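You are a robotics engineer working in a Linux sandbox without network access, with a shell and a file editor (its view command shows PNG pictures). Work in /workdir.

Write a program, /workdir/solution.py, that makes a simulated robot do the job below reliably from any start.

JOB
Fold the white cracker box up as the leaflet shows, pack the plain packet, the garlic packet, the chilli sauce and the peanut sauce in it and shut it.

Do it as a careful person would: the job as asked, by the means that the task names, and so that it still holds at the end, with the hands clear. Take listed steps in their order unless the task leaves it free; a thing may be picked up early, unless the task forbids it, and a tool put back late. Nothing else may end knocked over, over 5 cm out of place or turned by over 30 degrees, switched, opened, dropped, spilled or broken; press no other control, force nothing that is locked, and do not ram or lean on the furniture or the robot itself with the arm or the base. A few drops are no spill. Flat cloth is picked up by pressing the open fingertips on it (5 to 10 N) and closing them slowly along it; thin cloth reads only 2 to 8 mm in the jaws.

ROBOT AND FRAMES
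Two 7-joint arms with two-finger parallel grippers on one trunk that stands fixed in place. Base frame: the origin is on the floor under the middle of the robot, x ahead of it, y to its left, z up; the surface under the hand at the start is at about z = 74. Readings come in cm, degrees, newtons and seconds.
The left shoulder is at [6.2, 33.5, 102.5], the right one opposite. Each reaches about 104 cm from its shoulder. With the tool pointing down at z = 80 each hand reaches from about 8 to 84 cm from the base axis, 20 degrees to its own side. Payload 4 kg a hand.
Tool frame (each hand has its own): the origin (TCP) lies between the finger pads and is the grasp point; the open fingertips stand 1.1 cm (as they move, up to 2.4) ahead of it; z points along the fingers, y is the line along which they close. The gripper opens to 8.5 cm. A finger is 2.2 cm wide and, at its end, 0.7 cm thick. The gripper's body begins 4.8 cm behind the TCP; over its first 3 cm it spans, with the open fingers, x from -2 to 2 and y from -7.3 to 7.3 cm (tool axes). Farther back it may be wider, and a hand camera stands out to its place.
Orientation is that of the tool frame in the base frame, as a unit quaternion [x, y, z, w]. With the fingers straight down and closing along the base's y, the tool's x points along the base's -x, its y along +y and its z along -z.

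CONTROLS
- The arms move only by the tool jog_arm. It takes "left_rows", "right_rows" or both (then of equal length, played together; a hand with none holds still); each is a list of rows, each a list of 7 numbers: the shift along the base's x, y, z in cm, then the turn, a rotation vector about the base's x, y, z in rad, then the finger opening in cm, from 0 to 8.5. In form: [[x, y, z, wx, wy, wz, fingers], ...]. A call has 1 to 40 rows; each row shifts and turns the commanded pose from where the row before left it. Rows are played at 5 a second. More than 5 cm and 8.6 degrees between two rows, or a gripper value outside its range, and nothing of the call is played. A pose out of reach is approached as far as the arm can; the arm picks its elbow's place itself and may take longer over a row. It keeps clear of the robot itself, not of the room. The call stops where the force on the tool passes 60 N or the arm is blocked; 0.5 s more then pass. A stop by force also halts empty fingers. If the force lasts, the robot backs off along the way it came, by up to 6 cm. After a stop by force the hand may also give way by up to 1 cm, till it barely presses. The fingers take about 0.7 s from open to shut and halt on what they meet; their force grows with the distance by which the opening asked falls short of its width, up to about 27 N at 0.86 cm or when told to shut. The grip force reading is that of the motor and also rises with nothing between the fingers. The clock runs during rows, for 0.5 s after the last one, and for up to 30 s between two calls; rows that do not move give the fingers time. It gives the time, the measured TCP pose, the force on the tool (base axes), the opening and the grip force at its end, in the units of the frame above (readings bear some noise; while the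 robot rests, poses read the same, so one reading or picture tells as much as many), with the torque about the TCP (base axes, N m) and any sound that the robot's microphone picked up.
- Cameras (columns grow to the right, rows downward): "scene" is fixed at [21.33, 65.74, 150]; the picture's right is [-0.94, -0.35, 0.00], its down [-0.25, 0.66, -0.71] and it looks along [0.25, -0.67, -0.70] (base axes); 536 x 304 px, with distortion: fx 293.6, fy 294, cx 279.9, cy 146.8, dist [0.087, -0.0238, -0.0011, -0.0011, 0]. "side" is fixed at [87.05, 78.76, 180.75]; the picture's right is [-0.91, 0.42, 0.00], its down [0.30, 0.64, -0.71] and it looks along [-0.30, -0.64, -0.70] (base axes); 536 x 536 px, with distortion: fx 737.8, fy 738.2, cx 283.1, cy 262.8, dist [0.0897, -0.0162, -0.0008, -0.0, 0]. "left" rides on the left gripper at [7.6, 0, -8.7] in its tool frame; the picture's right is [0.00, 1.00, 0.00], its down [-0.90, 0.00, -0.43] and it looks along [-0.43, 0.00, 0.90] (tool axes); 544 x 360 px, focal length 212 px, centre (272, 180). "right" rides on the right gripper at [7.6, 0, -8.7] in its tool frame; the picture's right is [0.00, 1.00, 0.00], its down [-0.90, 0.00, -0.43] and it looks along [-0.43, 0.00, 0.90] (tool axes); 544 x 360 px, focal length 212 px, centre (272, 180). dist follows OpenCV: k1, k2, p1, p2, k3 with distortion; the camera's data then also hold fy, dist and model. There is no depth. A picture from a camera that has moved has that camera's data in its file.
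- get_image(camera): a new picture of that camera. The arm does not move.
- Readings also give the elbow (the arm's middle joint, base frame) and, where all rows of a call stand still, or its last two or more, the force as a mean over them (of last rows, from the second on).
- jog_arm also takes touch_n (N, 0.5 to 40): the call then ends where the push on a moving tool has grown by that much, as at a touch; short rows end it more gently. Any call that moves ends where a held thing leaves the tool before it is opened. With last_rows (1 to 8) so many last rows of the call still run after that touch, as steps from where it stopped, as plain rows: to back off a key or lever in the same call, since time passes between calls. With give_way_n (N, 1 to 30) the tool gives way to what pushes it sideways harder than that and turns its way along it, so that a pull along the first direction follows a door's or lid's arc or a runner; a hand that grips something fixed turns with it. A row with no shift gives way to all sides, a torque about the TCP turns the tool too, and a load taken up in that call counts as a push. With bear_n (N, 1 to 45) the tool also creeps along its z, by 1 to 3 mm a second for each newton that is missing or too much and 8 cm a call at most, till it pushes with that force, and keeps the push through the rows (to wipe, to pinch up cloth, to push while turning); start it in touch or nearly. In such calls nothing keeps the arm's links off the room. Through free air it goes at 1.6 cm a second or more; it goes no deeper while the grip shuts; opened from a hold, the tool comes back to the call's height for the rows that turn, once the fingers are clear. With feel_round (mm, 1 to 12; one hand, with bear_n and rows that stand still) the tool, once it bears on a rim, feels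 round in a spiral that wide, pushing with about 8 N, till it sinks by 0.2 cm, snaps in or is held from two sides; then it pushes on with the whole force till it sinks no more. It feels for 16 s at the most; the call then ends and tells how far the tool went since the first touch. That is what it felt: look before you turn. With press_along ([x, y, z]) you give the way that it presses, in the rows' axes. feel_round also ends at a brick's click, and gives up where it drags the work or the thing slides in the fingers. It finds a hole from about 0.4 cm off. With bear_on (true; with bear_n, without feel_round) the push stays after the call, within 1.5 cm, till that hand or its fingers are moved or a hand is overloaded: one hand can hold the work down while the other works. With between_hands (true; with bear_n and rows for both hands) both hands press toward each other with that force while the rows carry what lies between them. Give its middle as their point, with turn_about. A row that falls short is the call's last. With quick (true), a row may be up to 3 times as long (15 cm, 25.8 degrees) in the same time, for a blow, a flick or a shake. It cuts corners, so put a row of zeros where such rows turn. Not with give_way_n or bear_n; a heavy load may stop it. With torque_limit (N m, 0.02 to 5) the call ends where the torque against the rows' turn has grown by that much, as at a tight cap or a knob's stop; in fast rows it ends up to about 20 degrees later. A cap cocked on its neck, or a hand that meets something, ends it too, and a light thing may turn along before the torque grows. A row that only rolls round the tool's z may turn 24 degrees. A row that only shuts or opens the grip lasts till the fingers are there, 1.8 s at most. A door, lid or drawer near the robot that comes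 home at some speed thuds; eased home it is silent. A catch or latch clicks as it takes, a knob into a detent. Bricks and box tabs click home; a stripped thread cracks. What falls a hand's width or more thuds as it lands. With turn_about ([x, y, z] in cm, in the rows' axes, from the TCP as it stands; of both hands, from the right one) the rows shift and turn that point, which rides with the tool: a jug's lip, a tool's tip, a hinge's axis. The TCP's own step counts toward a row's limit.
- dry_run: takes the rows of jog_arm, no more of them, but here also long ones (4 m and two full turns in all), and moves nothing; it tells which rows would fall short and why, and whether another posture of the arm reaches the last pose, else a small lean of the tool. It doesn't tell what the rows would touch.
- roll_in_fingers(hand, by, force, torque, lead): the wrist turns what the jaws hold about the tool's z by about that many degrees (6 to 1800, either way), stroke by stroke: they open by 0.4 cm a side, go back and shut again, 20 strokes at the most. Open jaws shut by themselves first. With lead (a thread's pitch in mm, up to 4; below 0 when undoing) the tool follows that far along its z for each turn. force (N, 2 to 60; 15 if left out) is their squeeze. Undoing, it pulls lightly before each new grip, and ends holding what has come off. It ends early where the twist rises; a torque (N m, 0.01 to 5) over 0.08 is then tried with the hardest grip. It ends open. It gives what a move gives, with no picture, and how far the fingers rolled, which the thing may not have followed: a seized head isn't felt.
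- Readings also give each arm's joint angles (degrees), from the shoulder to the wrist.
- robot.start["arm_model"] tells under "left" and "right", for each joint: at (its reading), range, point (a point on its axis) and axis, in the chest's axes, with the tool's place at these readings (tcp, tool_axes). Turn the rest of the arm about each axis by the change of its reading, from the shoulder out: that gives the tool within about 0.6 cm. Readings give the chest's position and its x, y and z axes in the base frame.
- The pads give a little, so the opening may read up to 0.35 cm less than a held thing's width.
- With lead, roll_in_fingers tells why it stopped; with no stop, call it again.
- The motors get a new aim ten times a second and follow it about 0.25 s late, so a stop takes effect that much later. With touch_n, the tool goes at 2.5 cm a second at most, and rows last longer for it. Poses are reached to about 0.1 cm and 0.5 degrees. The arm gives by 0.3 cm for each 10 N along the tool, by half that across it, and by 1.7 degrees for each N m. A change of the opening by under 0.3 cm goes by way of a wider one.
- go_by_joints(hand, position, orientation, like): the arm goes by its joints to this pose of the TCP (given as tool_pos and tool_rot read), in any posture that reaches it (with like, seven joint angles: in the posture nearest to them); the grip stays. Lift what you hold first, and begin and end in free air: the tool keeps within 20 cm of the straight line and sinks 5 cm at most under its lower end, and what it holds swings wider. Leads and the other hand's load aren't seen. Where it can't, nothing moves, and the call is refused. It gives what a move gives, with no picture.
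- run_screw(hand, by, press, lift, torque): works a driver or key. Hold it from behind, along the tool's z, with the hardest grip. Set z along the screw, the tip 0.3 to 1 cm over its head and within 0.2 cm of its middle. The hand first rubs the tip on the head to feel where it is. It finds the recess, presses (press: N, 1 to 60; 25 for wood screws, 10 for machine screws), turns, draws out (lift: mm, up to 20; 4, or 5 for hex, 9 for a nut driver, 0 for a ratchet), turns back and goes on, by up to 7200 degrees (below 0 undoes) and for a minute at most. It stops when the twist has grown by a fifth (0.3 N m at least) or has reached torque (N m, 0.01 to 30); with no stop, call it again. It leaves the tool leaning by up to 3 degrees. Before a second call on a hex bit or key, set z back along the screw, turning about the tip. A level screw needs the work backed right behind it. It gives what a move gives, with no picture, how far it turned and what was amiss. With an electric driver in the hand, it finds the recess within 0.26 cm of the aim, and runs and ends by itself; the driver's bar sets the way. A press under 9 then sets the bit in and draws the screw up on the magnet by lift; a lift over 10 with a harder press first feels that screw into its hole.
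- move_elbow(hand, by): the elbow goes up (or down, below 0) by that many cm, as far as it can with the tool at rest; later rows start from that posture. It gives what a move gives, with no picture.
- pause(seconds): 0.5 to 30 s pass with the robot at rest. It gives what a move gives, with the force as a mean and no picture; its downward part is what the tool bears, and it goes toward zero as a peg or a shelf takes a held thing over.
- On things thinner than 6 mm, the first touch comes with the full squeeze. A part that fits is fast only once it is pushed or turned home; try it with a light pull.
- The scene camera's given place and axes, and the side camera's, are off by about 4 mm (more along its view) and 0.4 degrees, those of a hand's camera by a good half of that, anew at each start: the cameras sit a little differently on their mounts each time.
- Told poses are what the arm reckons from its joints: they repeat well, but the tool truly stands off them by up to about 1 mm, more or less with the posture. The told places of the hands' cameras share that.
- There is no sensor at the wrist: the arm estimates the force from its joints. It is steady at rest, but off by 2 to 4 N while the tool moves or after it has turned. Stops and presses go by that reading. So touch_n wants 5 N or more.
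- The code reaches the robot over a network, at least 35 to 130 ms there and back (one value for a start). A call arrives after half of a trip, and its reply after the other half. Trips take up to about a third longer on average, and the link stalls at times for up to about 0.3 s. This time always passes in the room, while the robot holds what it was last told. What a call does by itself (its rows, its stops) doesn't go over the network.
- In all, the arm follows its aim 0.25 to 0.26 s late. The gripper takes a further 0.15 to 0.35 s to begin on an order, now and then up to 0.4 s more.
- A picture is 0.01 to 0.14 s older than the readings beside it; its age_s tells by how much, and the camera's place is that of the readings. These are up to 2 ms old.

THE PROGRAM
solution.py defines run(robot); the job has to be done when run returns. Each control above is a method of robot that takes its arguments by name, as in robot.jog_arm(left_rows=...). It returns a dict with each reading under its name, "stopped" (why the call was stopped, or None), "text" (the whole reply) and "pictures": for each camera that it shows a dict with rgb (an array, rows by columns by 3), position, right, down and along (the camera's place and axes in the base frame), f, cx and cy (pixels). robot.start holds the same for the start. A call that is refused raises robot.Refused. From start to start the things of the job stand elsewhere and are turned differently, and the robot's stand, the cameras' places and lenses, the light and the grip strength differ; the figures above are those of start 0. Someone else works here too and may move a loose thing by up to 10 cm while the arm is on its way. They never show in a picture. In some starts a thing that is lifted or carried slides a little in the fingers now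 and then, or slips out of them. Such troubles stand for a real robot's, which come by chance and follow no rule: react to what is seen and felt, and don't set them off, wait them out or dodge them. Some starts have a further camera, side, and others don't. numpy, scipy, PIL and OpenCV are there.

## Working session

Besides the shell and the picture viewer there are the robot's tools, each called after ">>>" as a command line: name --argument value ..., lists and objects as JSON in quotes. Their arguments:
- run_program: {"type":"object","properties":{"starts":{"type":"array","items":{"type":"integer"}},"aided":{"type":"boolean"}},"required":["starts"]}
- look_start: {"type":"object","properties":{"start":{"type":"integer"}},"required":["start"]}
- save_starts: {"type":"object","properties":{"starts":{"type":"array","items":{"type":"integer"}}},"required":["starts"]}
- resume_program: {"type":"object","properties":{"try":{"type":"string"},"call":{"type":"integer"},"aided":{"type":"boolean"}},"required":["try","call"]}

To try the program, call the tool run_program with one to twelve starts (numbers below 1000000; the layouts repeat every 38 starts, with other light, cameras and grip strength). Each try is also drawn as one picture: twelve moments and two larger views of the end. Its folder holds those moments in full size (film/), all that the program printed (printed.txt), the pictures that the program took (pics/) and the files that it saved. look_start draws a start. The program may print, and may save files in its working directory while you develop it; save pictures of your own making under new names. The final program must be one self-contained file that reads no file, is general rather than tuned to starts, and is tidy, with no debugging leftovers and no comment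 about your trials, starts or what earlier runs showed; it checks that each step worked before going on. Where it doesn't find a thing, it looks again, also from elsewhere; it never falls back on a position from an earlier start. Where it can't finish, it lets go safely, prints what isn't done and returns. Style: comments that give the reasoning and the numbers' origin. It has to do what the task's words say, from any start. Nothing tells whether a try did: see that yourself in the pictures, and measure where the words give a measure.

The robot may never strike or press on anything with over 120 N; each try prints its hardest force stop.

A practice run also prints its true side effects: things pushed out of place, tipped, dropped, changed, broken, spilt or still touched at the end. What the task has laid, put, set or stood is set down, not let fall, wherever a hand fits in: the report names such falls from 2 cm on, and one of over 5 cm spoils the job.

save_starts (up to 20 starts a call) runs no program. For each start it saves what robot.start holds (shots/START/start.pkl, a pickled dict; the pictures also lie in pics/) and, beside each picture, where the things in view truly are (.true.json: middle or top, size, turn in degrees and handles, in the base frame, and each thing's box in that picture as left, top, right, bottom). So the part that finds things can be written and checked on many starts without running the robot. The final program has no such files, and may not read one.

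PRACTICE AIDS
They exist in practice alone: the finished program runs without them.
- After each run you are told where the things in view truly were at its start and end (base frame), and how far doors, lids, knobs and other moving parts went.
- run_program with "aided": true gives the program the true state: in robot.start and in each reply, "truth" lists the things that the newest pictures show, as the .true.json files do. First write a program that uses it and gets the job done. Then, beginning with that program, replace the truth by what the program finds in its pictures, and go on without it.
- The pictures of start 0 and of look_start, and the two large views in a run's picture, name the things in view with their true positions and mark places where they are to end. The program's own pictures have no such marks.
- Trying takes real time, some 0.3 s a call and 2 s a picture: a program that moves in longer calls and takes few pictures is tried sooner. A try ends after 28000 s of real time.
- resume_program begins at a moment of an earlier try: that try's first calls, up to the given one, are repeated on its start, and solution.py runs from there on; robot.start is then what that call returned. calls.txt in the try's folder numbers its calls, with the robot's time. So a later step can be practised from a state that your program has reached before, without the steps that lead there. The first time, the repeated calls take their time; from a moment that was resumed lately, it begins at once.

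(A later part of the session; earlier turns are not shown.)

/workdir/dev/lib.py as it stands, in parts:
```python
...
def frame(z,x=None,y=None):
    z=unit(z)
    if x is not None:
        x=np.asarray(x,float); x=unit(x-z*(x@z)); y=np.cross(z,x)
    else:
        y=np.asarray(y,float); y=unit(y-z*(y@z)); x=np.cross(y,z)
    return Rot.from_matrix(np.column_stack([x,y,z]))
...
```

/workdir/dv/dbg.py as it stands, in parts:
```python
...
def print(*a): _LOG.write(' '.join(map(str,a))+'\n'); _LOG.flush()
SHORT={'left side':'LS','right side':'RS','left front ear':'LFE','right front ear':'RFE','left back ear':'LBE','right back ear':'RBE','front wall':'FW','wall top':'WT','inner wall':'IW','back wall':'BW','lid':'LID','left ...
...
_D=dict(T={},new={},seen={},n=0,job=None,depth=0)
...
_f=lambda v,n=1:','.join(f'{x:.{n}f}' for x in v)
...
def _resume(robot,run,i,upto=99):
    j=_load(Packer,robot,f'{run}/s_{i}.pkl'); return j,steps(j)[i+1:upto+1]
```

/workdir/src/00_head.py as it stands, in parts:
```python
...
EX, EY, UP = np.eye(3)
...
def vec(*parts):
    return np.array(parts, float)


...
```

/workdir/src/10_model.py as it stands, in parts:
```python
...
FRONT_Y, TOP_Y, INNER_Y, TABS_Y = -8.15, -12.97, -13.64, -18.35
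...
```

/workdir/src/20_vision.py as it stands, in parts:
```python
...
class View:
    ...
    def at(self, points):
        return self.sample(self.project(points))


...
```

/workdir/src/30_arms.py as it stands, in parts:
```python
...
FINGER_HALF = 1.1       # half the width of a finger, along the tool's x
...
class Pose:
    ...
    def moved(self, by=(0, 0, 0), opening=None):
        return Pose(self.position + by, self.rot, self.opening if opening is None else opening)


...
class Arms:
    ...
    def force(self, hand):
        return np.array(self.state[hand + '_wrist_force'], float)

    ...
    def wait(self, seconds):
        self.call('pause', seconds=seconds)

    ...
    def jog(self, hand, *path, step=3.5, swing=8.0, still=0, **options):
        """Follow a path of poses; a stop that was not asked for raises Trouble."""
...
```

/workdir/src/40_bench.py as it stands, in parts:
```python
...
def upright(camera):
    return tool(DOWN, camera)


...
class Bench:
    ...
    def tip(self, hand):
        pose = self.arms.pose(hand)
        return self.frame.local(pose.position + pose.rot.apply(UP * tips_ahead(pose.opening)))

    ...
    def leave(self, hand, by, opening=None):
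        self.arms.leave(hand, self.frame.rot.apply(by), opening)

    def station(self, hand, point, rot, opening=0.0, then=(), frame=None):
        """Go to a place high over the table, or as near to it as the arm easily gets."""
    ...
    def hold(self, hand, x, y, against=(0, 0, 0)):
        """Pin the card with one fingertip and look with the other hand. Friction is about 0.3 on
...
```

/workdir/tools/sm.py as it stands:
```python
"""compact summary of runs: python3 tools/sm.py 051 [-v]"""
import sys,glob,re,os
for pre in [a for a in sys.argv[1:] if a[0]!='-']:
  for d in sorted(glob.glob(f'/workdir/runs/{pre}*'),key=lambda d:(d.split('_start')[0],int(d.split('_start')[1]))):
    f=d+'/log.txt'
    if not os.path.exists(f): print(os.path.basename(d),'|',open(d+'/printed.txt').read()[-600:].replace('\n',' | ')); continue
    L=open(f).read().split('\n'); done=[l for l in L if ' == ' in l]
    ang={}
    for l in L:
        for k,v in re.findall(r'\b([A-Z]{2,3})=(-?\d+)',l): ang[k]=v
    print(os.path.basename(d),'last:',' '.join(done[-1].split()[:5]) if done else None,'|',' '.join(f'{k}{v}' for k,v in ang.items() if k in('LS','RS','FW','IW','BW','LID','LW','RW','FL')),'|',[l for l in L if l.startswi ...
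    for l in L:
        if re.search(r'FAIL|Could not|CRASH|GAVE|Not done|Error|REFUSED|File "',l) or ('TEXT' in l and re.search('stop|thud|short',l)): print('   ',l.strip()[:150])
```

>>> run_program --starts '[2,3,6,9,11,14]' --aided true

```text
start 2: the program ran to its end; ended at 725 s after 403 calls; force stops 0; side effects: none; picture: runs/054_start2/film.png
truly, at the start (base frame, cm): white cracker box middle [60.0, 6.4, 74.1], turned -5.0 degrees; plain packet middle [48.3, -40.2, 75.7], turned 86.0 degrees; white cracker box inside top [60.0, 6.6, 74.3], turned -5.0 degrees; garlic packet middle [56.8, -38.3, 75.7], turned 85.0 degrees; chilli sauce middle [79.4, -35.5, 75.7], turned -144.0 degrees; peanut sauce middle [58.5, -21.0, 75.7], turned -54.0 degrees; white cracker box left side middle [47.9, 7.5, 74.1], turned to 0.0 degrees (shut 90.0, open 0.0); white cracker box left front ear middle [47.0, -3.2, 74.1], turned to -0.0 degrees (shut 90.0, open 0.0); white cracker box left back ear middle [49.0, 18.0, 74.1], turned to 0.0 degrees (shut 90.0, open 0.0); white cracker box front wall middle [59.0, -4.1, 74.1], turned to -0.0 degrees (shut 90.0, open 0.0); white cracker box wall top middle [58.7, -6.9, 74.1], turned to -0.0 degrees (shut 90.0, open 0.0); white cracker box inner wall middle [58.5, -9.5, 74.1], turned to 0.0 degrees (shut 90.0, open 0.0); white cracker box back wall middle [61.0, 16.9, 74.1], turned to -0.0 degrees (shut 90.0, open 0.0); white cracker box left lid wing middle [50.9, 28.3, 74.1], turned to 0.0 degrees (shut 90.0, open 0.0); slotted post middle [48.5, 39.2, 82.0], turned -90.0 degrees; white cracker box lid middle [61.9, 26.9, 74.1], turned to 0.0 degrees (shut 90.0, open 0.0)
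truly, at the end (base frame, cm): white cracker box middle [54.1, -6.0, 74.1], turned 10.0 degrees; plain packet middle [50.6, -1.9, 76.0], turned 7.0 degrees; white cracker box inside top [54.1, -5.8, 74.3], turned 10.0 degrees; garlic packet middle [51.7, -8.7, 76.0], turned 7.0 degrees; chilli sauce middle [79.4, -35.5, 75.7], turned -144.0 degrees; peanut sauce middle [58.5, -21.0, 75.7], turned -54.0 degrees; slotted post middle [48.4, 39.2, 82.0], turned -90.0 degrees; slotted post middle [48.4, 44.4, 82.0], turned -90.0 degrees; slotted post middle [48.5, 49.6, 82.0], turned -90.0 degrees; white cracker box lid flap middle [49.7, 20.0, 83.4], turned to 83.4 degrees (shut 90.0, open 0.0); white cracker box left lid wing middle [42.1, 11.6, 80.5], turned to 98.8 degrees (shut 90.0, open 0.0); blue pane middle [59.7, 46.5, 81.4], turned -90.0 degrees; post holder middle [48.4, 47.0, 75.1], turned -90.0 degrees; white cracker box lid middle [50.8, 13.5, 78.7], turned to -1.5 degrees (shut 90.0, open 0.0); clear pane middle [64.2, 46.5, 81.4], turned -90.0 degrees; white cracker box right lid wing middle [59.6, 14.6, 80.5], turned to 100.6 degrees (shut 90.0, open 0.0)
truly, parts that move: white cracker box left side turns from 90 (shut) to 0 (open) degrees: 0 at the start, 0 to 161.1 on the way, 90.3 at the end; white cracker box left front ear turns from 90 (shut) to 0 (open) degrees: -0 at the start, -78.9 to 145.4 on the way, 89.6 at the end; white cracker box left back ear turns from 90 (shut) to 0 (open) degrees: 0 at the start, -78.9 to 150.8 on the way, 87.4 at the end; white cracker box front wall turns from 90 (shut) to 0 (open) degrees: -0 at the start, -0.2 to 90.9 on the way, 89.4 at the end; white cracker box wall top turns from 90 (shut) to 0 (open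) degrees: -0 at the start, -0 to 98 on the way, 94.1 at the end; white cracker box inner wall turns from 90 (shut) to 0 (open) degrees: 0 at the start, 0 to 108.8 on the way, 85.1 at the end; white cracker box back wall turns from 90 (shut) to 0 (open) degrees: -0 at the start, -0.2 to 22.5 on the way, 22.5 at the end; white cracker box left lid wing turns from 90 (shut) to 0 (open) degrees: 0 at the start, -0.1 to 172 on the way, 98.8 at the end

start 3: the program ran to its end; ended at 678 s after 370 calls; force stops 0; side effects: none; picture: runs/054_start3/film.png
truly, at the start (base frame, cm): white cracker box middle [60.6, 1.9, 74.1], turned -4.0 degrees; plain packet middle [50.4, -22.1, 75.7], turned 61.0 degrees; white cracker box inside top [60.6, 2.1, 74.3], turned -4.0 degrees; garlic packet middle [60.7, -43.3, 75.7], turned -169.0 degrees; chilli sauce middle [68.8, -35.0, 75.7], turned 34.0 degrees; peanut sauce middle [49.9, -38.1, 75.7], turned -108.0 degrees; white cracker box left side middle [48.5, 2.7, 74.1], turned to 0.0 degrees (shut 90.0, open 0.0); white cracker box left front ear middle [47.9, -8.1, 74.1], turned to -0.0 degrees (shut 90.0, open 0.0); white cracker box left back ear middle [49.2, 13.2, 74.1], turned to 0.0 degrees (shut 90.0, open 0.0); white cracker box inner wall middle [59.6, -14.1, 74.1], turned to 0.0 degrees (shut 90.0, open 0.0); white cracker box left lid wing middle [50.9, 23.5, 74.1], turned to 0.0 degrees (shut 90.0, open 0.0); white cracker box wall top middle [59.7, -11.4, 74.1], turned to -0.0 degrees (shut 90.0, open 0.0); white cracker box front wall middle [59.9, -8.6, 74.1], turned to -0.0 degrees (shut 90.0, open 0.0); white cracker box back wall middle [61.2, 12.5, 74.1], turned to -0.0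 degrees (shut 90.0, open 0.0); white cracker box lid middle [61.9, 22.5, 74.1], turned to 0.0 degrees (shut 90.0, open 0.0); slotted post middle [48.5, 39.2, 82.0], turned -90.0 degrees
truly, at the end (base frame, cm): white cracker box middle [49.7, 3.2, 74.1], turned -8.0 degrees; plain packet middle [50.4, -22.1, 75.7], turned 61.0 degrees; white cracker box inside top [49.7, 3.4, 74.3], turned -8.0 degrees; garlic packet middle [60.7, -43.3, 75.7], turned -169.0 degrees; chilli sauce middle [68.8, -35.0, 75.7], turned 34.0 degrees; peanut sauce middle [49.9, -38.1, 75.7], turned -108.0 degrees; white cracker box right front ear middle [55.3, -6.0, 76.6], turned to 79.5 degrees (shut 90.0, open 0.0); white cracker box inner wall middle [47.9, -9.8, 78.0], turned to 57.7 degrees (shut 90.0, open 0.0); white cracker box left back ear middle [43.9, 11.8, 76.5], turned to 91.2 degrees (shut 90.0, open 0.0); white cracker box right back ear middle [57.7, 10.3, 76.5], turned to 84.1 degrees (shut 90.0, open 0.0); white cracker box back wall middle [51.2, 13.7, 74.2], turned to 0.0 degrees (shut 90.0, open 0.0); white cracker box right side middle [59.3, 1.9, 76.6], turned to 90.0 degrees (shut 90.0, open 0.0); white cracker box wall top middle [47.9, -9.8, 75.4], turned to 26.0 degrees (shut 90.0, open 0.0); white cracker box front wall middle [48.2, -7.2, 74.7], turned to 12.8 degrees (shut 90.0, open 0.0); white cracker box left side middle [40.2, 4.5, 76.6], turned to 91.2 degrees (shut 90.0, open 0.0); white cracker box left front ear middle [42.0, -3.9, 76.5], turned to 85.1 degrees (shut 90.0, open 0.0)
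truly, parts that move: white cracker box left side turns from 90 (shut) to 0 (open) degrees: 0 at the start, 0 to 161.1 on the way, 91.2 at the end; white cracker box left front ear turns from 90 (shut) to 0 (open) degrees: -0 at the start, -78.9 to 146.1 on the way, 85.1 at the end; white cracker box left back ear turns from 90 (shut) to 0 (open) degrees: 0 at the start, -78.9 to 159.4 on the way, 91.2 at the end; white cracker box inner wall turns from 90 (shut) to 0 (open) degrees: 0 at the start, 0 to 121.5 on the way, 57.7 at the end; white cracker box left lid wing turns from 90 (shut) to 0 (open) degrees: 0 at the start, 0 to 0.1 on the way, 0.1 at the end; white cracker box wall top turns from 90 (shut) to 0 (open) degrees: -0 at the start, -0 to 58.7 on the way, 26 at the end; white cracker box front wall turns from 90 (shut) to 0 (open) degrees: -0 at the start, -0.1 to 91.1 on the way, 12.8 at the end; white cracker box back wall turns from 90 (shut) to 0 (open) degrees: -0 at the start, -0.1 to 0.3 on the way, 0 at the end

start 6: the program ran to its end; ended at 616 s after 336 calls; force stops 0; side effects: none; picture: runs/054_start6/film.png
truly, at the start (base frame, cm): white cracker box middle [47.1, -2.7, 74.1], turned 21.0 degrees; plain packet middle [64.5, -30.2, 75.7], turned 1.0 degrees; white cracker box inside top [47.0, -2.5, 74.3], turned 21.0 degrees; garlic packet middle [49.6, -32.1, 75.7], turned 92.0 degrees; chilli sauce middle [60.5, -38.4, 75.7], turned 25.0 degrees; peanut sauce middle [42.9, -42.7, 75.7], turned -42.0 degrees; white cracker box left back ear middle [32.1, 2.8, 74.1], turned to 0.0 degrees (shut 90.0, open 0.0); white cracker box left side middle [35.8, -7.0, 74.1], turned to 0.0 degrees (shut 90.0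, open 0.0); white cracker box back wall middle [43.3, 7.2, 74.1], turned to -0.0 degrees (shut 90.0, open 0.0); white cracker box left lid wing middle [29.2, 12.9, 74.1], turned to 0.0 degrees (shut 90.0, open 0.0); white cracker box lid middle [39.6, 16.6, 74.1], turned to -0.0 degrees (shut 90.0, open 0.0); white cracker box left front ear middle [39.7, -17.0, 74.1], turned to -0.0 degrees (shut 90.0, open 0.0); white cracker box front wall middle [50.9, -12.5, 74.1], turned to -0.0 degrees (shut 90.0, open 0.0); white cracker box inner wall middle [52.9, -17.6, 74.1], turned to -0.0 degrees (shut 90.0, open 0.0); white cracker box right back ear middle [54.5, 11.5, 74.1], turned to 0.0 degrees (shut 90.0, open 0.0); white cracker box wall top middle [51.9, -15.1, 74.1], turned to -0.0 degrees (shut 90.0, open 0.0)
truly, at the end (base frame, cm): white cracker box middle [42.5, -3.5, 74.1], turned 12.0 degrees; plain packet middle [64.5, -30.2, 75.7], turned 1.0 degrees; white cracker box inside top [42.5, -3.3, 74.3], turned 12.0 degrees; garlic packet middle [49.6, -32.1, 75.7], turned 92.0 degrees; chilli sauce middle [60.5, -38.4, 75.7], turned 25.0 degrees; peanut sauce middle [42.9, -42.7, 75.7], turned -42.0 degrees; white cracker box right front ear middle [51.0, -10.3, 76.6], turned to 77.2 degrees (shut 90.0, open 0.0); white cracker box inner wall middle [45.3, -16.7, 78.1], turned to 24.3 degrees (shut 90.0, open 0.0); white cracker box left back ear middle [34.0, 2.8, 76.6], turned to 87.8 degrees (shut 90.0, open 0.0); white cracker box right back ear middle [47.7, 5.7, 76.6], turned to 87.2 degrees (shut 90.0, open 0.0); white cracker box back wall middle [40.3, 6.9, 74.2], turned to 0.1 degrees (shut 90.0, open 0.0); white cracker box right side middle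 [52.0, -1.5, 76.6], turned to 89.5 degrees (shut 90.0, open 0.0); white cracker box wall top middle [45.2, -16.2, 75.5], turned to 45.7 degrees (shut 90.0, open 0.0); white cracker box front wall middle [44.7, -13.8, 74.7], turned to 12.5 degrees (shut 90.0, open 0.0); white cracker box left side middle [33.1, -5.5, 76.6], turned to 89.6 degrees (shut 90.0, open 0.0); white cracker box left front ear middle [37.6, -13.2, 76.6], turned to 77.7 degrees (shut 90.0, open 0.0)
truly, parts that move: white cracker box left back ear turns from 90 (shut) to 0 (open) degrees: 0 at the start, -78.9 to 153 on the way, 87.8 at the end; white cracker box left side turns from 90 (shut) to 0 (open) degrees: 0 at the start, 0 to 161.4 on the way, 89.6 at the end; white cracker box back wall turns from 90 (shut) to 0 (open) degrees: -0 at the start, -0.1 to 0.6 on the way, 0.1 at the end; white cracker box left lid wing turns from 90 (shut) to 0 (open) degrees: 0 at the start, 0 to 0 on the way, 0 at the end; white cracker box lid turns from 90 (shut) to 0 (open) degrees: -0 at the start, -0.4 to 0.1 on the way, -0.1 at the end; white cracker box left front ear turns from 90 (shut) to 0 (open) degrees: -0 at the start, -78.9 to 141.2 on the way, 77.7 at the end; white cracker box front wall turns from 90 (shut) to 0 (open) degrees: -0 at the start, -0.2 to 91 on the way, 12.5 at the end; white cracker box inner wall turns from 90 (shut) to 0 (open) degrees: -0 at the start, -0 to 76.5 on the way, 24.3 at the end

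start 9: the program ran to its end; ended at 707 s after 374 calls; force stops 0; side effects: none; picture: runs/054_start9/film.png
truly, at the start (base frame, cm): white cracker box middle [47.7, -4.5, 74.1], turned -5.0 degrees; plain packet middle [44.3, -34.2, 75.7], turned 94.0 degrees; white cracker box inside top [47.7, -4.3, 74.3], turned -5.0 degrees; garlic packet middle [60.1, -45.1, 75.7], turned 98.0 degrees; chilli sauce middle [55.9, -33.4, 75.7], turned -143.0 degrees; peanut sauce middle [69.4, -22.8, 75.7], turned -67.0 degrees; white cracker box left back ear middle [36.6, 7.1, 74.1], turned to 0.0 degrees (shut 90.0, open 0.0); white cracker box left side middle [35.7, -3.4, 74.1], turned to 0.0 degrees (shut 90.0, open 0.0); white cracker box back wall middle [48.6, 6.1, 74.1], turned to -0.0 degrees (shut 90.0, open 0.0); white cracker box left lid wing middle [38.5, 17.3, 74.1], turned to 0.0 degrees (shut 90.0, open 0.0); white cracker box lid middle [49.5, 16.1, 74.1], turned to 0.0 degrees (shut 90.0, open 0.0); white cracker box left front ear middle [34.7, -14.1, 74.1], turned to -0.0 degrees (shut 90.0, open 0.0); white cracker box front wall middle [46.8, -15.0, 74.1], turned to -0.0 degrees (shut 90.0, open 0.0); white cracker box wall top middle [46.5, -17.7, 74.1], turned to -0.0 degrees (shut 90.0, open 0.0); white cracker box right back ear middle [60.6, 5.0, 74.1], turned to 0.0 degrees (shut 90.0, open 0.0); white cracker box right side middle [59.7, -5.5, 74.1], turned to 0.0 degrees (shut 90.0, open 0.0)
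truly, at the end (base frame, cm): white cracker box middle [44.0, -1.3, 74.1], turned -4.0 degrees; plain packet middle [44.3, -34.2, 75.7], turned 94.0 degrees; white cracker box inside top [44.0, -1.1, 74.3], turned -4.0 degrees; garlic packet middle [60.1, -45.1, 75.7], turned 98.0 degrees; chilli sauce middle [55.9, -33.4, 75.7], turned -143.0 degrees; peanut sauce middle [69.4, -22.8, 75.7], turned -67.0 degrees; white cracker box right front ear middle [50.1, -10.0, 76.5], turned to 82.7 degrees (shut 90.0, open 0.0); white cracker box left back ear middle [37.7, 7.2, 76.6], turned to 86.6 degrees (shut 90.0, open 0.0); white cracker box right back ear middle [51.5, 5.9, 76.5], turned to 90.3 degrees (shut 90.0, open 0.0); white cracker box inner wall middle [43.0, -15.3, 78.0], turned to 20.5 degrees (shut 90.0, open 0.0); white cracker box back wall middle [44.8, 9.2, 74.2], turned to 0.0 degrees (shut 90.0, open 0.0); white cracker box right side middle [53.6, -2.1, 76.6], turned to 90.7 degrees (shut 90.0, open 0.0); white cracker box wall top middle [43.0, -14.3, 75.5], turned to 38.4 degrees (shut 90.0, open 0.0); white cracker box front wall middle [43.2, -11.8, 74.7], turned to 13.0 degrees (shut 90.0, open 0.0); white cracker box left side middle [34.4, -0.6, 76.6], turned to 89.0 degrees (shut 90.0, open 0.0); white cracker box left front ear middle [36.6, -9.1, 76.6], turned to 80.7 degrees (shut 90.0, open 0.0)
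truly, parts that move: white cracker box left back ear turns from 90 (shut) to 0 (open) degrees: 0 at the start, -78.8 to 150 on the way, 86.6 at the end; white cracker box left side turns from 90 (shut) to 0 (open) degrees: 0 at the start, -0.1 to 161.2 on the way, 89 at the end; white cracker box back wall turns from 90 (shut) to 0 (open) degrees: -0 at the start, -0 to 0.3 on the way, 0 at the end; white cracker box left lid wing turns from 90 (shut) to 0 (open) degrees: 0 at the start, 0 to 0 on the way, 0 at the end; white cracker box lid turns from 90 (shut) to 0 (open) degrees: 0 at the start, -0.3 to 0 on the way, -0 at the end; white cracker box left front ear turns from 90 (shut) to 0 (open) degrees: -0 at the start, -78.9 to 142.6 on the way, 80.7 at the end; white cracker box front wall turns from 90 (shut) to 0 (open) degrees: -0 at the start, -0.2 to 90.9 on the way, 13 at the end; white cracker box wall top turns from 90 (shut) to 0 (open) degrees: -0 at the start, -0 to 76.3 on the way, 38.4 at the end

start 11: the program ran to its end; ended at 793 s after 413 calls; force stops 0; side effects: none; picture: runs/054_start11/film.png
truly, at the start (base frame, cm): white cracker box middle [50.3, -0.6, 74.1], turned -14.0 degrees; plain packet middle [38.7, -26.5, 75.7], turned 77.0 degrees; white cracker box inside top [50.4, -0.4, 74.3], turned -14.0 degrees; garlic packet middle [43.8, -42.5, 75.7], turned -146.0 degrees; chilli sauce middle [72.1, -16.9, 75.7], turned -23.0 degrees; peanut sauce middle [56.9, -32.4, 75.7], turned -45.0 degrees; white cracker box inner wall middle [46.5, -16.1, 74.1], turned to 0.0 degrees (shut 90.0, open 0.0); white cracker box left back ear middle [41.2, 12.5, 74.1], turned to 0.0 degrees (shut 90.0, open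 0.0); white cracker box back wall middle [52.9, 9.7, 74.1], turned to -0.0 degrees (shut 90.0, open 0.0); white cracker box left side middle [38.6, 2.3, 74.1], turned to 0.0 degrees (shut 90.0, open 0.0); white cracker box wall top middle [47.2, -13.5, 74.1], turned to -0.0 degrees (shut 90.0, open 0.0); white cracker box right front ear middle [59.5, -13.9, 74.1], turned to -0.0 degrees (shut 90.0, open 0.0); white cracker box front wall middle [47.8, -10.8, 74.1], turned to -0.0 degrees (shut 90.0, open 0.0); white cracker box left lid wing middle [44.7, 22.4, 74.1], turned to 0.0 degrees (shut 90.0, open 0.0); white cracker box lid middle [55.3, 19.4, 74.1], turned to 0.0 degrees (shut 90.0, open 0.0); white cracker box left front ear middle [36.1, -8.1, 74.1], turned to -0.0 degrees (shut 90.0, open 0.0)
truly, at the end (base frame, cm): white cracker box middle [47.3, -4.0, 74.1], turned -4.0 degrees; plain packet middle [44.9, 0.4, 76.0], turned -5.0 degrees; white cracker box inside top [47.4, -3.8, 74.3], turned -4.0 degrees; garlic packet middle [44.6, -7.1, 76.0], turned 176.0 degrees; chilli sauce middle [52.7, -0.7, 76.0], turned -27.0 degrees; white cracker box wall top middle [46.8, -11.8, 79.0], turned to 90.3 degrees (shut 90.0, open 0.0); white cracker box lid flap middle [46.8, -11.0, 77.2], turned to 87.6 degrees (shut 90.0, open 0.0); white cracker box front wall middle [46.7, -12.1, 76.6], turned to 89.4 degrees (shut 90.0, open 0.0); white cracker box inner wall middle [46.8, -11.4, 76.6], turned to 88.8 degrees (shut 90.0, open 0.0); white cracker box lid middle [47.4, -3.3, 79.0], turned to 91.9 degrees (shut 90.0, open 0.0); white cracker box right front ear middle [53.5, -12.3, 76.6], turned to 89.6 degrees (shut 90.0, open 0.0); white cracker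 box back wall middle [48.0, 4.3, 76.6], turned to 87.4 degrees (shut 90.0, open 0.0); white cracker box right lid wing middle [56.2, -4.2, 77.2], turned to 100.7 degrees (shut 90.0, open 0.0); white cracker box left lid wing middle [38.5, -2.9, 77.2], turned to 98.9 degrees (shut 90.0, open 0.0); white cracker box left back ear middle [41.0, 4.4, 76.5], turned to 89.4 degrees (shut 90.0, open 0.0); white cracker box right side middle [57.0, -4.7, 76.6], turned to 90.0 degrees (shut 90.0, open 0.0)
truly, parts that move: white cracker box inner wall turns from 90 (shut) to 0 (open) degrees: 0 at the start, 0 to 109.4 on the way, 88.8 at the end; white cracker box left back ear turns from 90 (shut) to 0 (open) degrees: 0 at the start, -78.9 to 153 on the way, 89.4 at the end; white cracker box back wall turns from 90 (shut) to 0 (open) degrees: -0 at the start, -0.2 to 90.5 on the way, 87.4 at the end; white cracker box left side turns from 90 (shut) to 0 (open) degrees: 0 at the start, 0 to 161.1 on the way, 89.9 at the end; white cracker box wall top turns from 90 (shut) to 0 (open) degrees: -0 at the start, -0 to 97.4 on the way, 90.3 at the end; white cracker box right front ear turns from 90 (shut) to 0 (open) degrees: -0 at the start, -78.9 to 144.5 on the way, 89.6 at the end; white cracker box front wall turns from 90 (shut) to 0 (open) degrees: -0 at the start, -0.1 to 91.2 on the way, 89.4 at the end; white cracker box left lid wing turns from 90 (shut) to 0 (open) degrees: 0 at the start, 0 to 172 on the way, 98.9 at the end

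start 14: the program ran to its end; ended at 884 s after 485 calls; force stops 1, the hardest at 60 N; side effects: none; picture: runs/054_start14/film.png
truly, at the start (base frame, cm): white cracker box middle [60.2, -4.0, 74.1], turned 3.0 degrees; plain packet middle [46.8, -38.1, 75.7], turned 112.0 degrees; white cracker box inside top [60.2, -3.9, 74.3], turned 3.0 degrees; garlic packet middle [55.4, -34.5, 75.7], turned -89.0 degrees; chilli sauce middle [67.9, -39.6, 75.7], turned -67.0 degrees; peanut sauce middle [76.6, -26.4, 75.7], turned 10.0 degrees; white cracker box left side middle [48.1, -4.8, 74.1], turned to 0.0 degrees (shut 90.0, open 0.0); white cracker box left back ear middle [47.5, 5.7, 74.1], turned to 0.0 degrees (shut 90.0, open 0.0); white cracker box left front ear middle [48.8, -15.5, 74.1], turned to -0.0 degrees (shut 90.0, open 0.0); white cracker box left lid wing middle [47.9, 16.2, 74.1], turned to 0.0 degrees (shut 90.0, open 0.0); white cracker box back wall middle [59.5, 6.5, 74.1], turned to -0.0 degrees (shut 90.0, open 0.0); white cracker box inner wall middle [61.1, -20.0, 74.1], turned to 0.0 degrees (shut 90.0, open 0.0); white cracker box wall top middle [61.0, -17.3, 74.1], turned to -0.0 degrees (shut 90.0, open 0.0); white cracker box front wall middle [60.8, -14.6, 74.1], turned to -0.0 degrees (shut 90.0, open 0.0); white cracker box lid middle [58.9, 16.6, 74.1], turned to 0.0 degrees (shut 90.0, open 0.0); white cracker box lid flap middle [58.3, 26.1, 74.1], turned to 0.0 degrees (shut 90.0, open 0.0)
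truly, at the end (base frame, cm): white cracker box middle [50.6, -5.0, 74.1], turned 0.0 degrees; plain packet middle [47.5, -1.0, 76.0], turned 180.0 degrees; white cracker box inside top [50.6, -4.8, 74.3], turned 0.0 degrees; garlic packet middle [47.9, -7.8, 76.0], turned 180.0 degrees; chilli sauce middle [55.5, -1.6, 76.0], turned -143.0 degrees; peanut sauce middle [76.6, -26.4, 75.7], turned 10.0 degrees; white cracker box right back ear middle [57.6, 2.9, 76.5], turned to 88.6 degrees (shut 90.0, open 0.0); white cracker box lid flap middle [50.7, 21.6, 82.9], turned to 84.1 degrees (shut 90.0, open 0.0); white cracker box right side middle [60.3, -5.0, 76.6], turned to 90.2 degrees (shut 90.0, open 0.0); white cracker box right lid wing middle [59.6, 14.5, 80.3], turned to 100.7 degrees (shut 90.0, open 0.0); white cracker box back wall middle [50.7, 5.4, 75.0], turned to 21.5 degrees (shut 90.0, open 0.0); white cracker box lid middle [50.7, 14.9, 78.5], turned to -2.0 degrees (shut 90.0, open 0.0); white cracker box wall top middle [50.6, -12.8, 78.9], turned to 92.0 degrees (shut 90.0, open 0.0); white cracker box right front ear middle [57.3, -12.8, 76.5], turned to 89.6 degrees (shut 90.0, open 0.0); white cracker box left lid wing middle [41.8, 14.6, 80.3], turned to 98.2 degrees (shut 90.0, open 0.0); white cracker box left back ear middle [43.7, 3.0, 76.5], turned to 88.4 degrees (shut 90.0, open 0.0)
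truly, parts that move: white cracker box left side turns from 90 (shut) to 0 (open) degrees: 0 at the start, 0 to 161.2 on the way, 90.2 at the end; white cracker box left back ear turns from 90 (shut) to 0 (open) degrees: 0 at the start, -78.9 to 154.9 on the way, 88.4 at the end; white cracker box left front ear turns from 90 (shut) to 0 (open) degrees: -0 at the start, -78.9 to 145.2 on the way, 89.6 at the end; white cracker box left lid wing turns from 90 (shut) to 0 (open) degrees: 0 at the start, 0 to 172 on the way, 98.2 at the end; white cracker box back wall turns from 90 (shut) to 0 (open) degrees: -0 at the start, -0.2 to 21.5 on the way, 21.5 at the end; white cracker box inner wall turns from 90 (shut) to 0 (open) degrees: 0 at the start, 0 to 108.9 on the way, 87.1 at the end; white cracker box wall top turns from 90 (shut) to 0 (open) degrees: -0 at the start, -0 to 97.7 on the way, 92 at the end; white cracker box front wall turns from 90 (shut) to 0 (open) degrees: -0 at the start, -0.1 to 91.5 on the way, 89.4 at the end
```

```bash
cd /workdir; for n in 2 3 6 9 11 14; do echo "--- $n"; sed -n '/== 7 /,$p' runs/054_start$n/log.txt | grep -v "look l" | awk '/FAIL 9|== 9/{print; exit} {print}' | tail -n +2 | cut -c1-110 | grep -v "== 8\|pin" | sed 's/e(\(.*\)) / \1 /; s/the commanded pose is now the measured one//; s/ (right hand): the held thing left the tool;//' | tr '\n' '|' | tr -s ' ' | cut -c1-900; echo; done; python3 tools/sm.py 054 | grep -v "FAIL\|changed by\|roll the\|raise the f" | cut -c1-130 | uniq -c
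```

```text
--- 2
149 look r 0.0,0.1,0.2 94/146 |156 lift_edge 0.0,0.2,0.2 WT=8|163 look r 0.1,0.2,-0.0 99/133 FW~33 FW=38| TEXT 165 stopped in row 9 the commanded pose is now the measured|170 roll_front 0.1,0.3,0.3 LS=90 RS=90 LFE=92 RFE=92 FW=91 WT=98 IW=58| TEXT 176 heard: click, click|177 seat_front 0.1,0.3,0.3 WT=94 IW=85|178 == 9 lock_front t=360 0.8,0.7,0.6 |

--- 3
154 look r -0.3,0.1,0.4 93/143 |161 lift_edge -0.3,0.1,0.4 IW=17|168 look r -0.3,0.1,0.4 96/132 FW~37 FW=38 WT=3|173 roll_front -0.3,0.2,0.4 LFE=92 RFE=92 FW=91 WT=58 IW=99| TEXT 175 stopped in row 3 the commanded pose is now the measured| TEXT 182 stopped in row 2 the commanded pose is now the measured|184 seat_front -0.3,-0.0,0.1 LS=91 RS=91 LFE=88 RFE=88 FW=45 WT=31 IW=67| TEXT 190 stopped in row 3 the commanded pose is now the measured| TEXT 194 stopped in row 2 the commanded pose is now the measured|196 seat_front -0.3,0.1,0.1 FW=41| TEXT 202 stopped in row 3 the commanded pose is now the measured| TEXT 206 stopped in row 2 the commanded pose is now the measured|208 seat_front -0.4,0.4,0.4 |208 FAIL 9 -0.4,0.4,0.4 |

--- 6
131 look r 0.2,0.1,-0.0 97/144 |138 lift_edge 0.2,0.1,0.3 IW=22|145 look r 0.2,0.1,0.1 114/132 FW~37 FW=36|150 roll_front 0.2,0.1,0.3 LFE=89 RFE=89 FW=85 WT=13 IW=50|157 seat_front 0.2,0.2,0.6 LS=83 WT=7 IW=8|165 seat_front 0.2,0.2,0.6 LS=92 RS=90 RFE=86 FW=33 WT=46 IW=25|173 seat_front 0.2,0.2,0.6 WT=37 IW=19|173 FAIL 9 0.2,0.2,0.6 |

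--- 9
169 look r 0.2,0.2,0.1 100/145 |176 lift_edge 0.2,0.2,0.1 IW=18|183 look r 0.2,0.2,0.2 95/133 FW~37 FW=38|188 roll_front 0.2,0.3,-0.1 LFE=88 RFE=88 FW=76 WT=64 IW=44| TEXT 189 stopped in row 3 the commanded pose is now the measured|197 seat_front 0.2,0.3,0.2 RS=89 LFE=84 RFE=84 FW=34 WT=38 IW=20|205 seat_front 0.2,0.3,-0.1 LFE=72 FW=16 WT=34|213 seat_front 0.2,0.4,0.2 |213 FAIL 9 0.2,0.4,0.2 |

--- 11
173 look r 0.1,-0.0,0.1 99/144 |180 lift_edge 0.1,0.1,0.1 IW=16|187 look r 0.1,-0.0,-0.1 101/125 FW~36 FW=38 WT=3|192 roll_front 0.1,-0.0,-0.1 LS=90 RS=90 LFE=90 RFE=91 FW=90 WT=97 IW=60| TEXT 198 heard: click, click|199 seat_front 0.1,0.1,-0.1 WT=92 IW=88|200 == 9 lock_front t=381 0.3,0.1,-0.1 |

--- 14
230 look r -0.1,0.0,0.1 97/145 |237 lift_edge -0.1,0.0,0.1 IW=15|244 look r -0.1,0.0,0.1 103/133 FW~36 FW=38 WT=3|249 roll_front -0.1,0.0,0.1 LS=90 RS=90 LFE=91 RFE=91 FW=90 WT=98 IW=58| TEXT 251 stopped in row 3 the commanded pose is now the measured| TEXT 257 heard: click, click|258 seat_front -0.2,-0.1,0.1 WT=94 IW=86|259 == 9 lock_front t=475 0.2,-0.1,0.4 |

      1 054_start2 last: 327 == 16 pack t=639 | LS90 RS90 FW91 IW85 RW101 LW101 FL84 BW22 | ['wait -1.5']
      1     TEXT 165 stopped in row 9 (right hand): the held thing left the tool; the commanded pose is now the measured one -1,2,1 -4,-8,
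      1     Could not pack the plain packet: the plain packet has been moved.
      5     Could not pack the chilli sauce: the chilli sauce is not to be seen.
      1     Not done: pack the chilli sauce; pack the peanut sauce; check the goods; shut the lid.
      1 054_start3 last: 168 == 8 raise_front t=324 | LS91 RS91 IW60 FW12 | ['wait None']
      1     Could not fold the near front ear in: the ear has caught on something.
      1     TEXT 175 stopped in row 3 (right hand): the held thing left the tool; the commanded pose is now the measured one -2,-4,5 1,-4,
      1     TEXT 182 stopped in row 2 (right hand): the held thing left the tool; the commanded pose is now the measured one -1,-2,6 0,-1,
      1     TEXT 190 stopped in row 3 (right hand): the held thing left the tool; the commanded pose is now the measured one -3,-4,7 2,-2,
      1     TEXT 194 stopped in row 2 (right hand): the held thing left the tool; the commanded pose is now the measured one -1,-5,5 1,-2,
      1     TEXT 202 stopped in row 3 (right hand): the held thing left the tool; the commanded pose is now the measured one -1,-2,9 1,-1,
      1     TEXT 206 stopped in row 2 (right hand): the held thing left the tool; the commanded pose is now the measured one -0,-2,10 1,-2
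      1 054_start6 last: 145 == 8 raise_front t=278 | LS90 RS90 IW24 FW12 | ['wait None']
      1 054_start9 last: 183 == 8 raise_front t=355 | LS87 RS91 IW20 FW13 | ['wait None']
      2     Could not fold the far back ear in: the ear is not in.
      1     TEXT 189 stopped in row 3 (right hand): the held thing left the tool; the commanded pose is now the measured one -2,3,3 7,-3,0
      1 054_start11 last: 412 == 20 shut t=772 | LS90 RS90 IW88 FW90 RW101 LW101 FL88 BW87 LID92 | ['wait 91.9']
      2     Could not fold the far back ear in: the ear is not in.
      1     TEXT 335 stopped in row 27 (right hand): the held thing left the tool; the commanded pose is now the measured one -2,1,0 -0,0,
      1     Could not pack the garlic packet: a move of the right hand ended early: stopped in row 27 (right hand): the held thing left th
      1 054_start14 last: 446 == 17 pack t=805 | LS90 RS90 IW86 FW90 RW101 LW98 FL84 BW21 | ['wait -2.0']
      1     TEXT 94 stopped in row 17 (right hand): the force on the tool passed its limit at 60 N (the readings are from after th 0,2,-0 
      1     Could not fold the near back ear in: a move of the left hand ended early: stopped in row 17 (right hand): the force on the too
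      3     Could not fold the far back ear in: the ear is not in.
      1     Could not fold the near front ear in: the ear has caught on something.
      1     TEXT 251 stopped in row 3 (right hand): the held thing left the tool; the commanded pose is now the measured one -2,6,-0 5,-4,
      2     Could not pack the garlic packet: the garlic packet is not where it was.
      1     Could not pack the peanut sauce: a finger met something beside the peanut sauce.
      1     Could not pack the peanut sauce: the peanut sauce has been moved.
      2     Could not pack the peanut sauce: the peanut sauce is not where it was.
      1     Could not pack the peanut sauce: a finger met something beside the peanut sauce.
      1     Not done: pack the peanut sauce; check the goods; shut the lid.
```

```bash
cd /workdir && for n in 2 3 6 7 9 10 11 14; do echo -n "$n: "; sed -n '/== 7 /,/== 8 /p' runs/052_start$n/log.txt | grep "lift_edge\|FW~" | sed 's/^[0-9]* //; s/e([^)]*)//; s/look r *[0-9/]*//; s/lift_edge/|/' | tr '\n' ' ' | tr -s ' '; sed -n '/== 8 /,$p' runs/052_start$n/log.txt | grep -m1 roll_front | sed 's/.*)//; s/L[SF]E*=[0-9]* //g; s/R[SF]E*=[0-9]* //g'; done; grep " == 7 " runs/054_start6/log.txt | cut -c1-20
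cat > dv/e1.py <<'E'
def A(): return ' '.join(f"{SHORT[k]}{_D['new'][k]['now']:.1f}" for k in ('front wall','wall top','inner wall') if k in _D['new'])
def run(robot):
    j,todo=_resume(robot,'054_start6',7,8); arms=j.arms; rot=upright(EY)
    j.station('right', (0, -12, 20), upright(EX)); j.hold('left', 0, 3, -EY)
    j.station('right', (0, -14, 18), rot, then=[j.at((0,-19,1),rot)])
    start=vec(0,TABS_Y-FINGER_HALF-0.7,0)
    arms.jog('right', j.at(start + UP * 9, rot), j.at(start + UP * 0.6, rot))
    arms.jog('right', j.at(start - UP * 0.05, rot), step=0.4, still=2); idle=arms.force('right')
    F=lambda: j.frame.rot.inv().apply(arms.force('right')-idle)
    def show(t): print(t,_f(j.tip('right'),2),'F',_f(F()),A())
    print('idle',j.frame.rot.inv().apply(idle)); show('')
    for i in range(5):
        d=np.clip((16+F()[1])/14,-1,1.4)
        arms.jog('right',arms.aim['right'].moved(j.frame.rot.apply(EY)*d),step=0.4,still=2); show(f'push {d:.2f}')
        if abs(16+F()[1])<1: break
    for i in range(12):
        arms.jog('right',arms.aim['right'].moved(UP*0.3),still=1); show('up')
    arms.wait(4); show('wait')
    j.leave('right',-EY*4+UP); show('left'); arms.wait(3); show('')
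E
./build e1.py
```

```text
2: | FW=3 FW~29 FW=41  IW=-20
3: | FW~9 WT=3 | FW=10 FW~45 FW=36  FW=90 WT=25 IW=121
6: | WT=3 FW~9 | FW=9 WT=7 IW=24 FW~47 FW=36  FW=85 WT=10 IW=53
7: | | WT=11 FW~38 FW=37  FW=91 WT=98 IW=56
9: | WT=4 FW~5 | FW=6 WT=7 IW=23 FW~45 FW=36  FW=87 WT=27 IW=54
10: | FW~-3 | WT=5 FW~38 FW=30 WT=8  FW=90 WT=56 IW=105
11: | WT=3 FW~7 | FW=4 WT=7 IW=23 FW~46 FW=36  FW=89 WT=34 IW=112
14: | FW~9 | FW=4 IW=25 FW~45 FW=36 WT=3  FW=90 WT=24 IW=118
123 == 7 fold_ear t=
```

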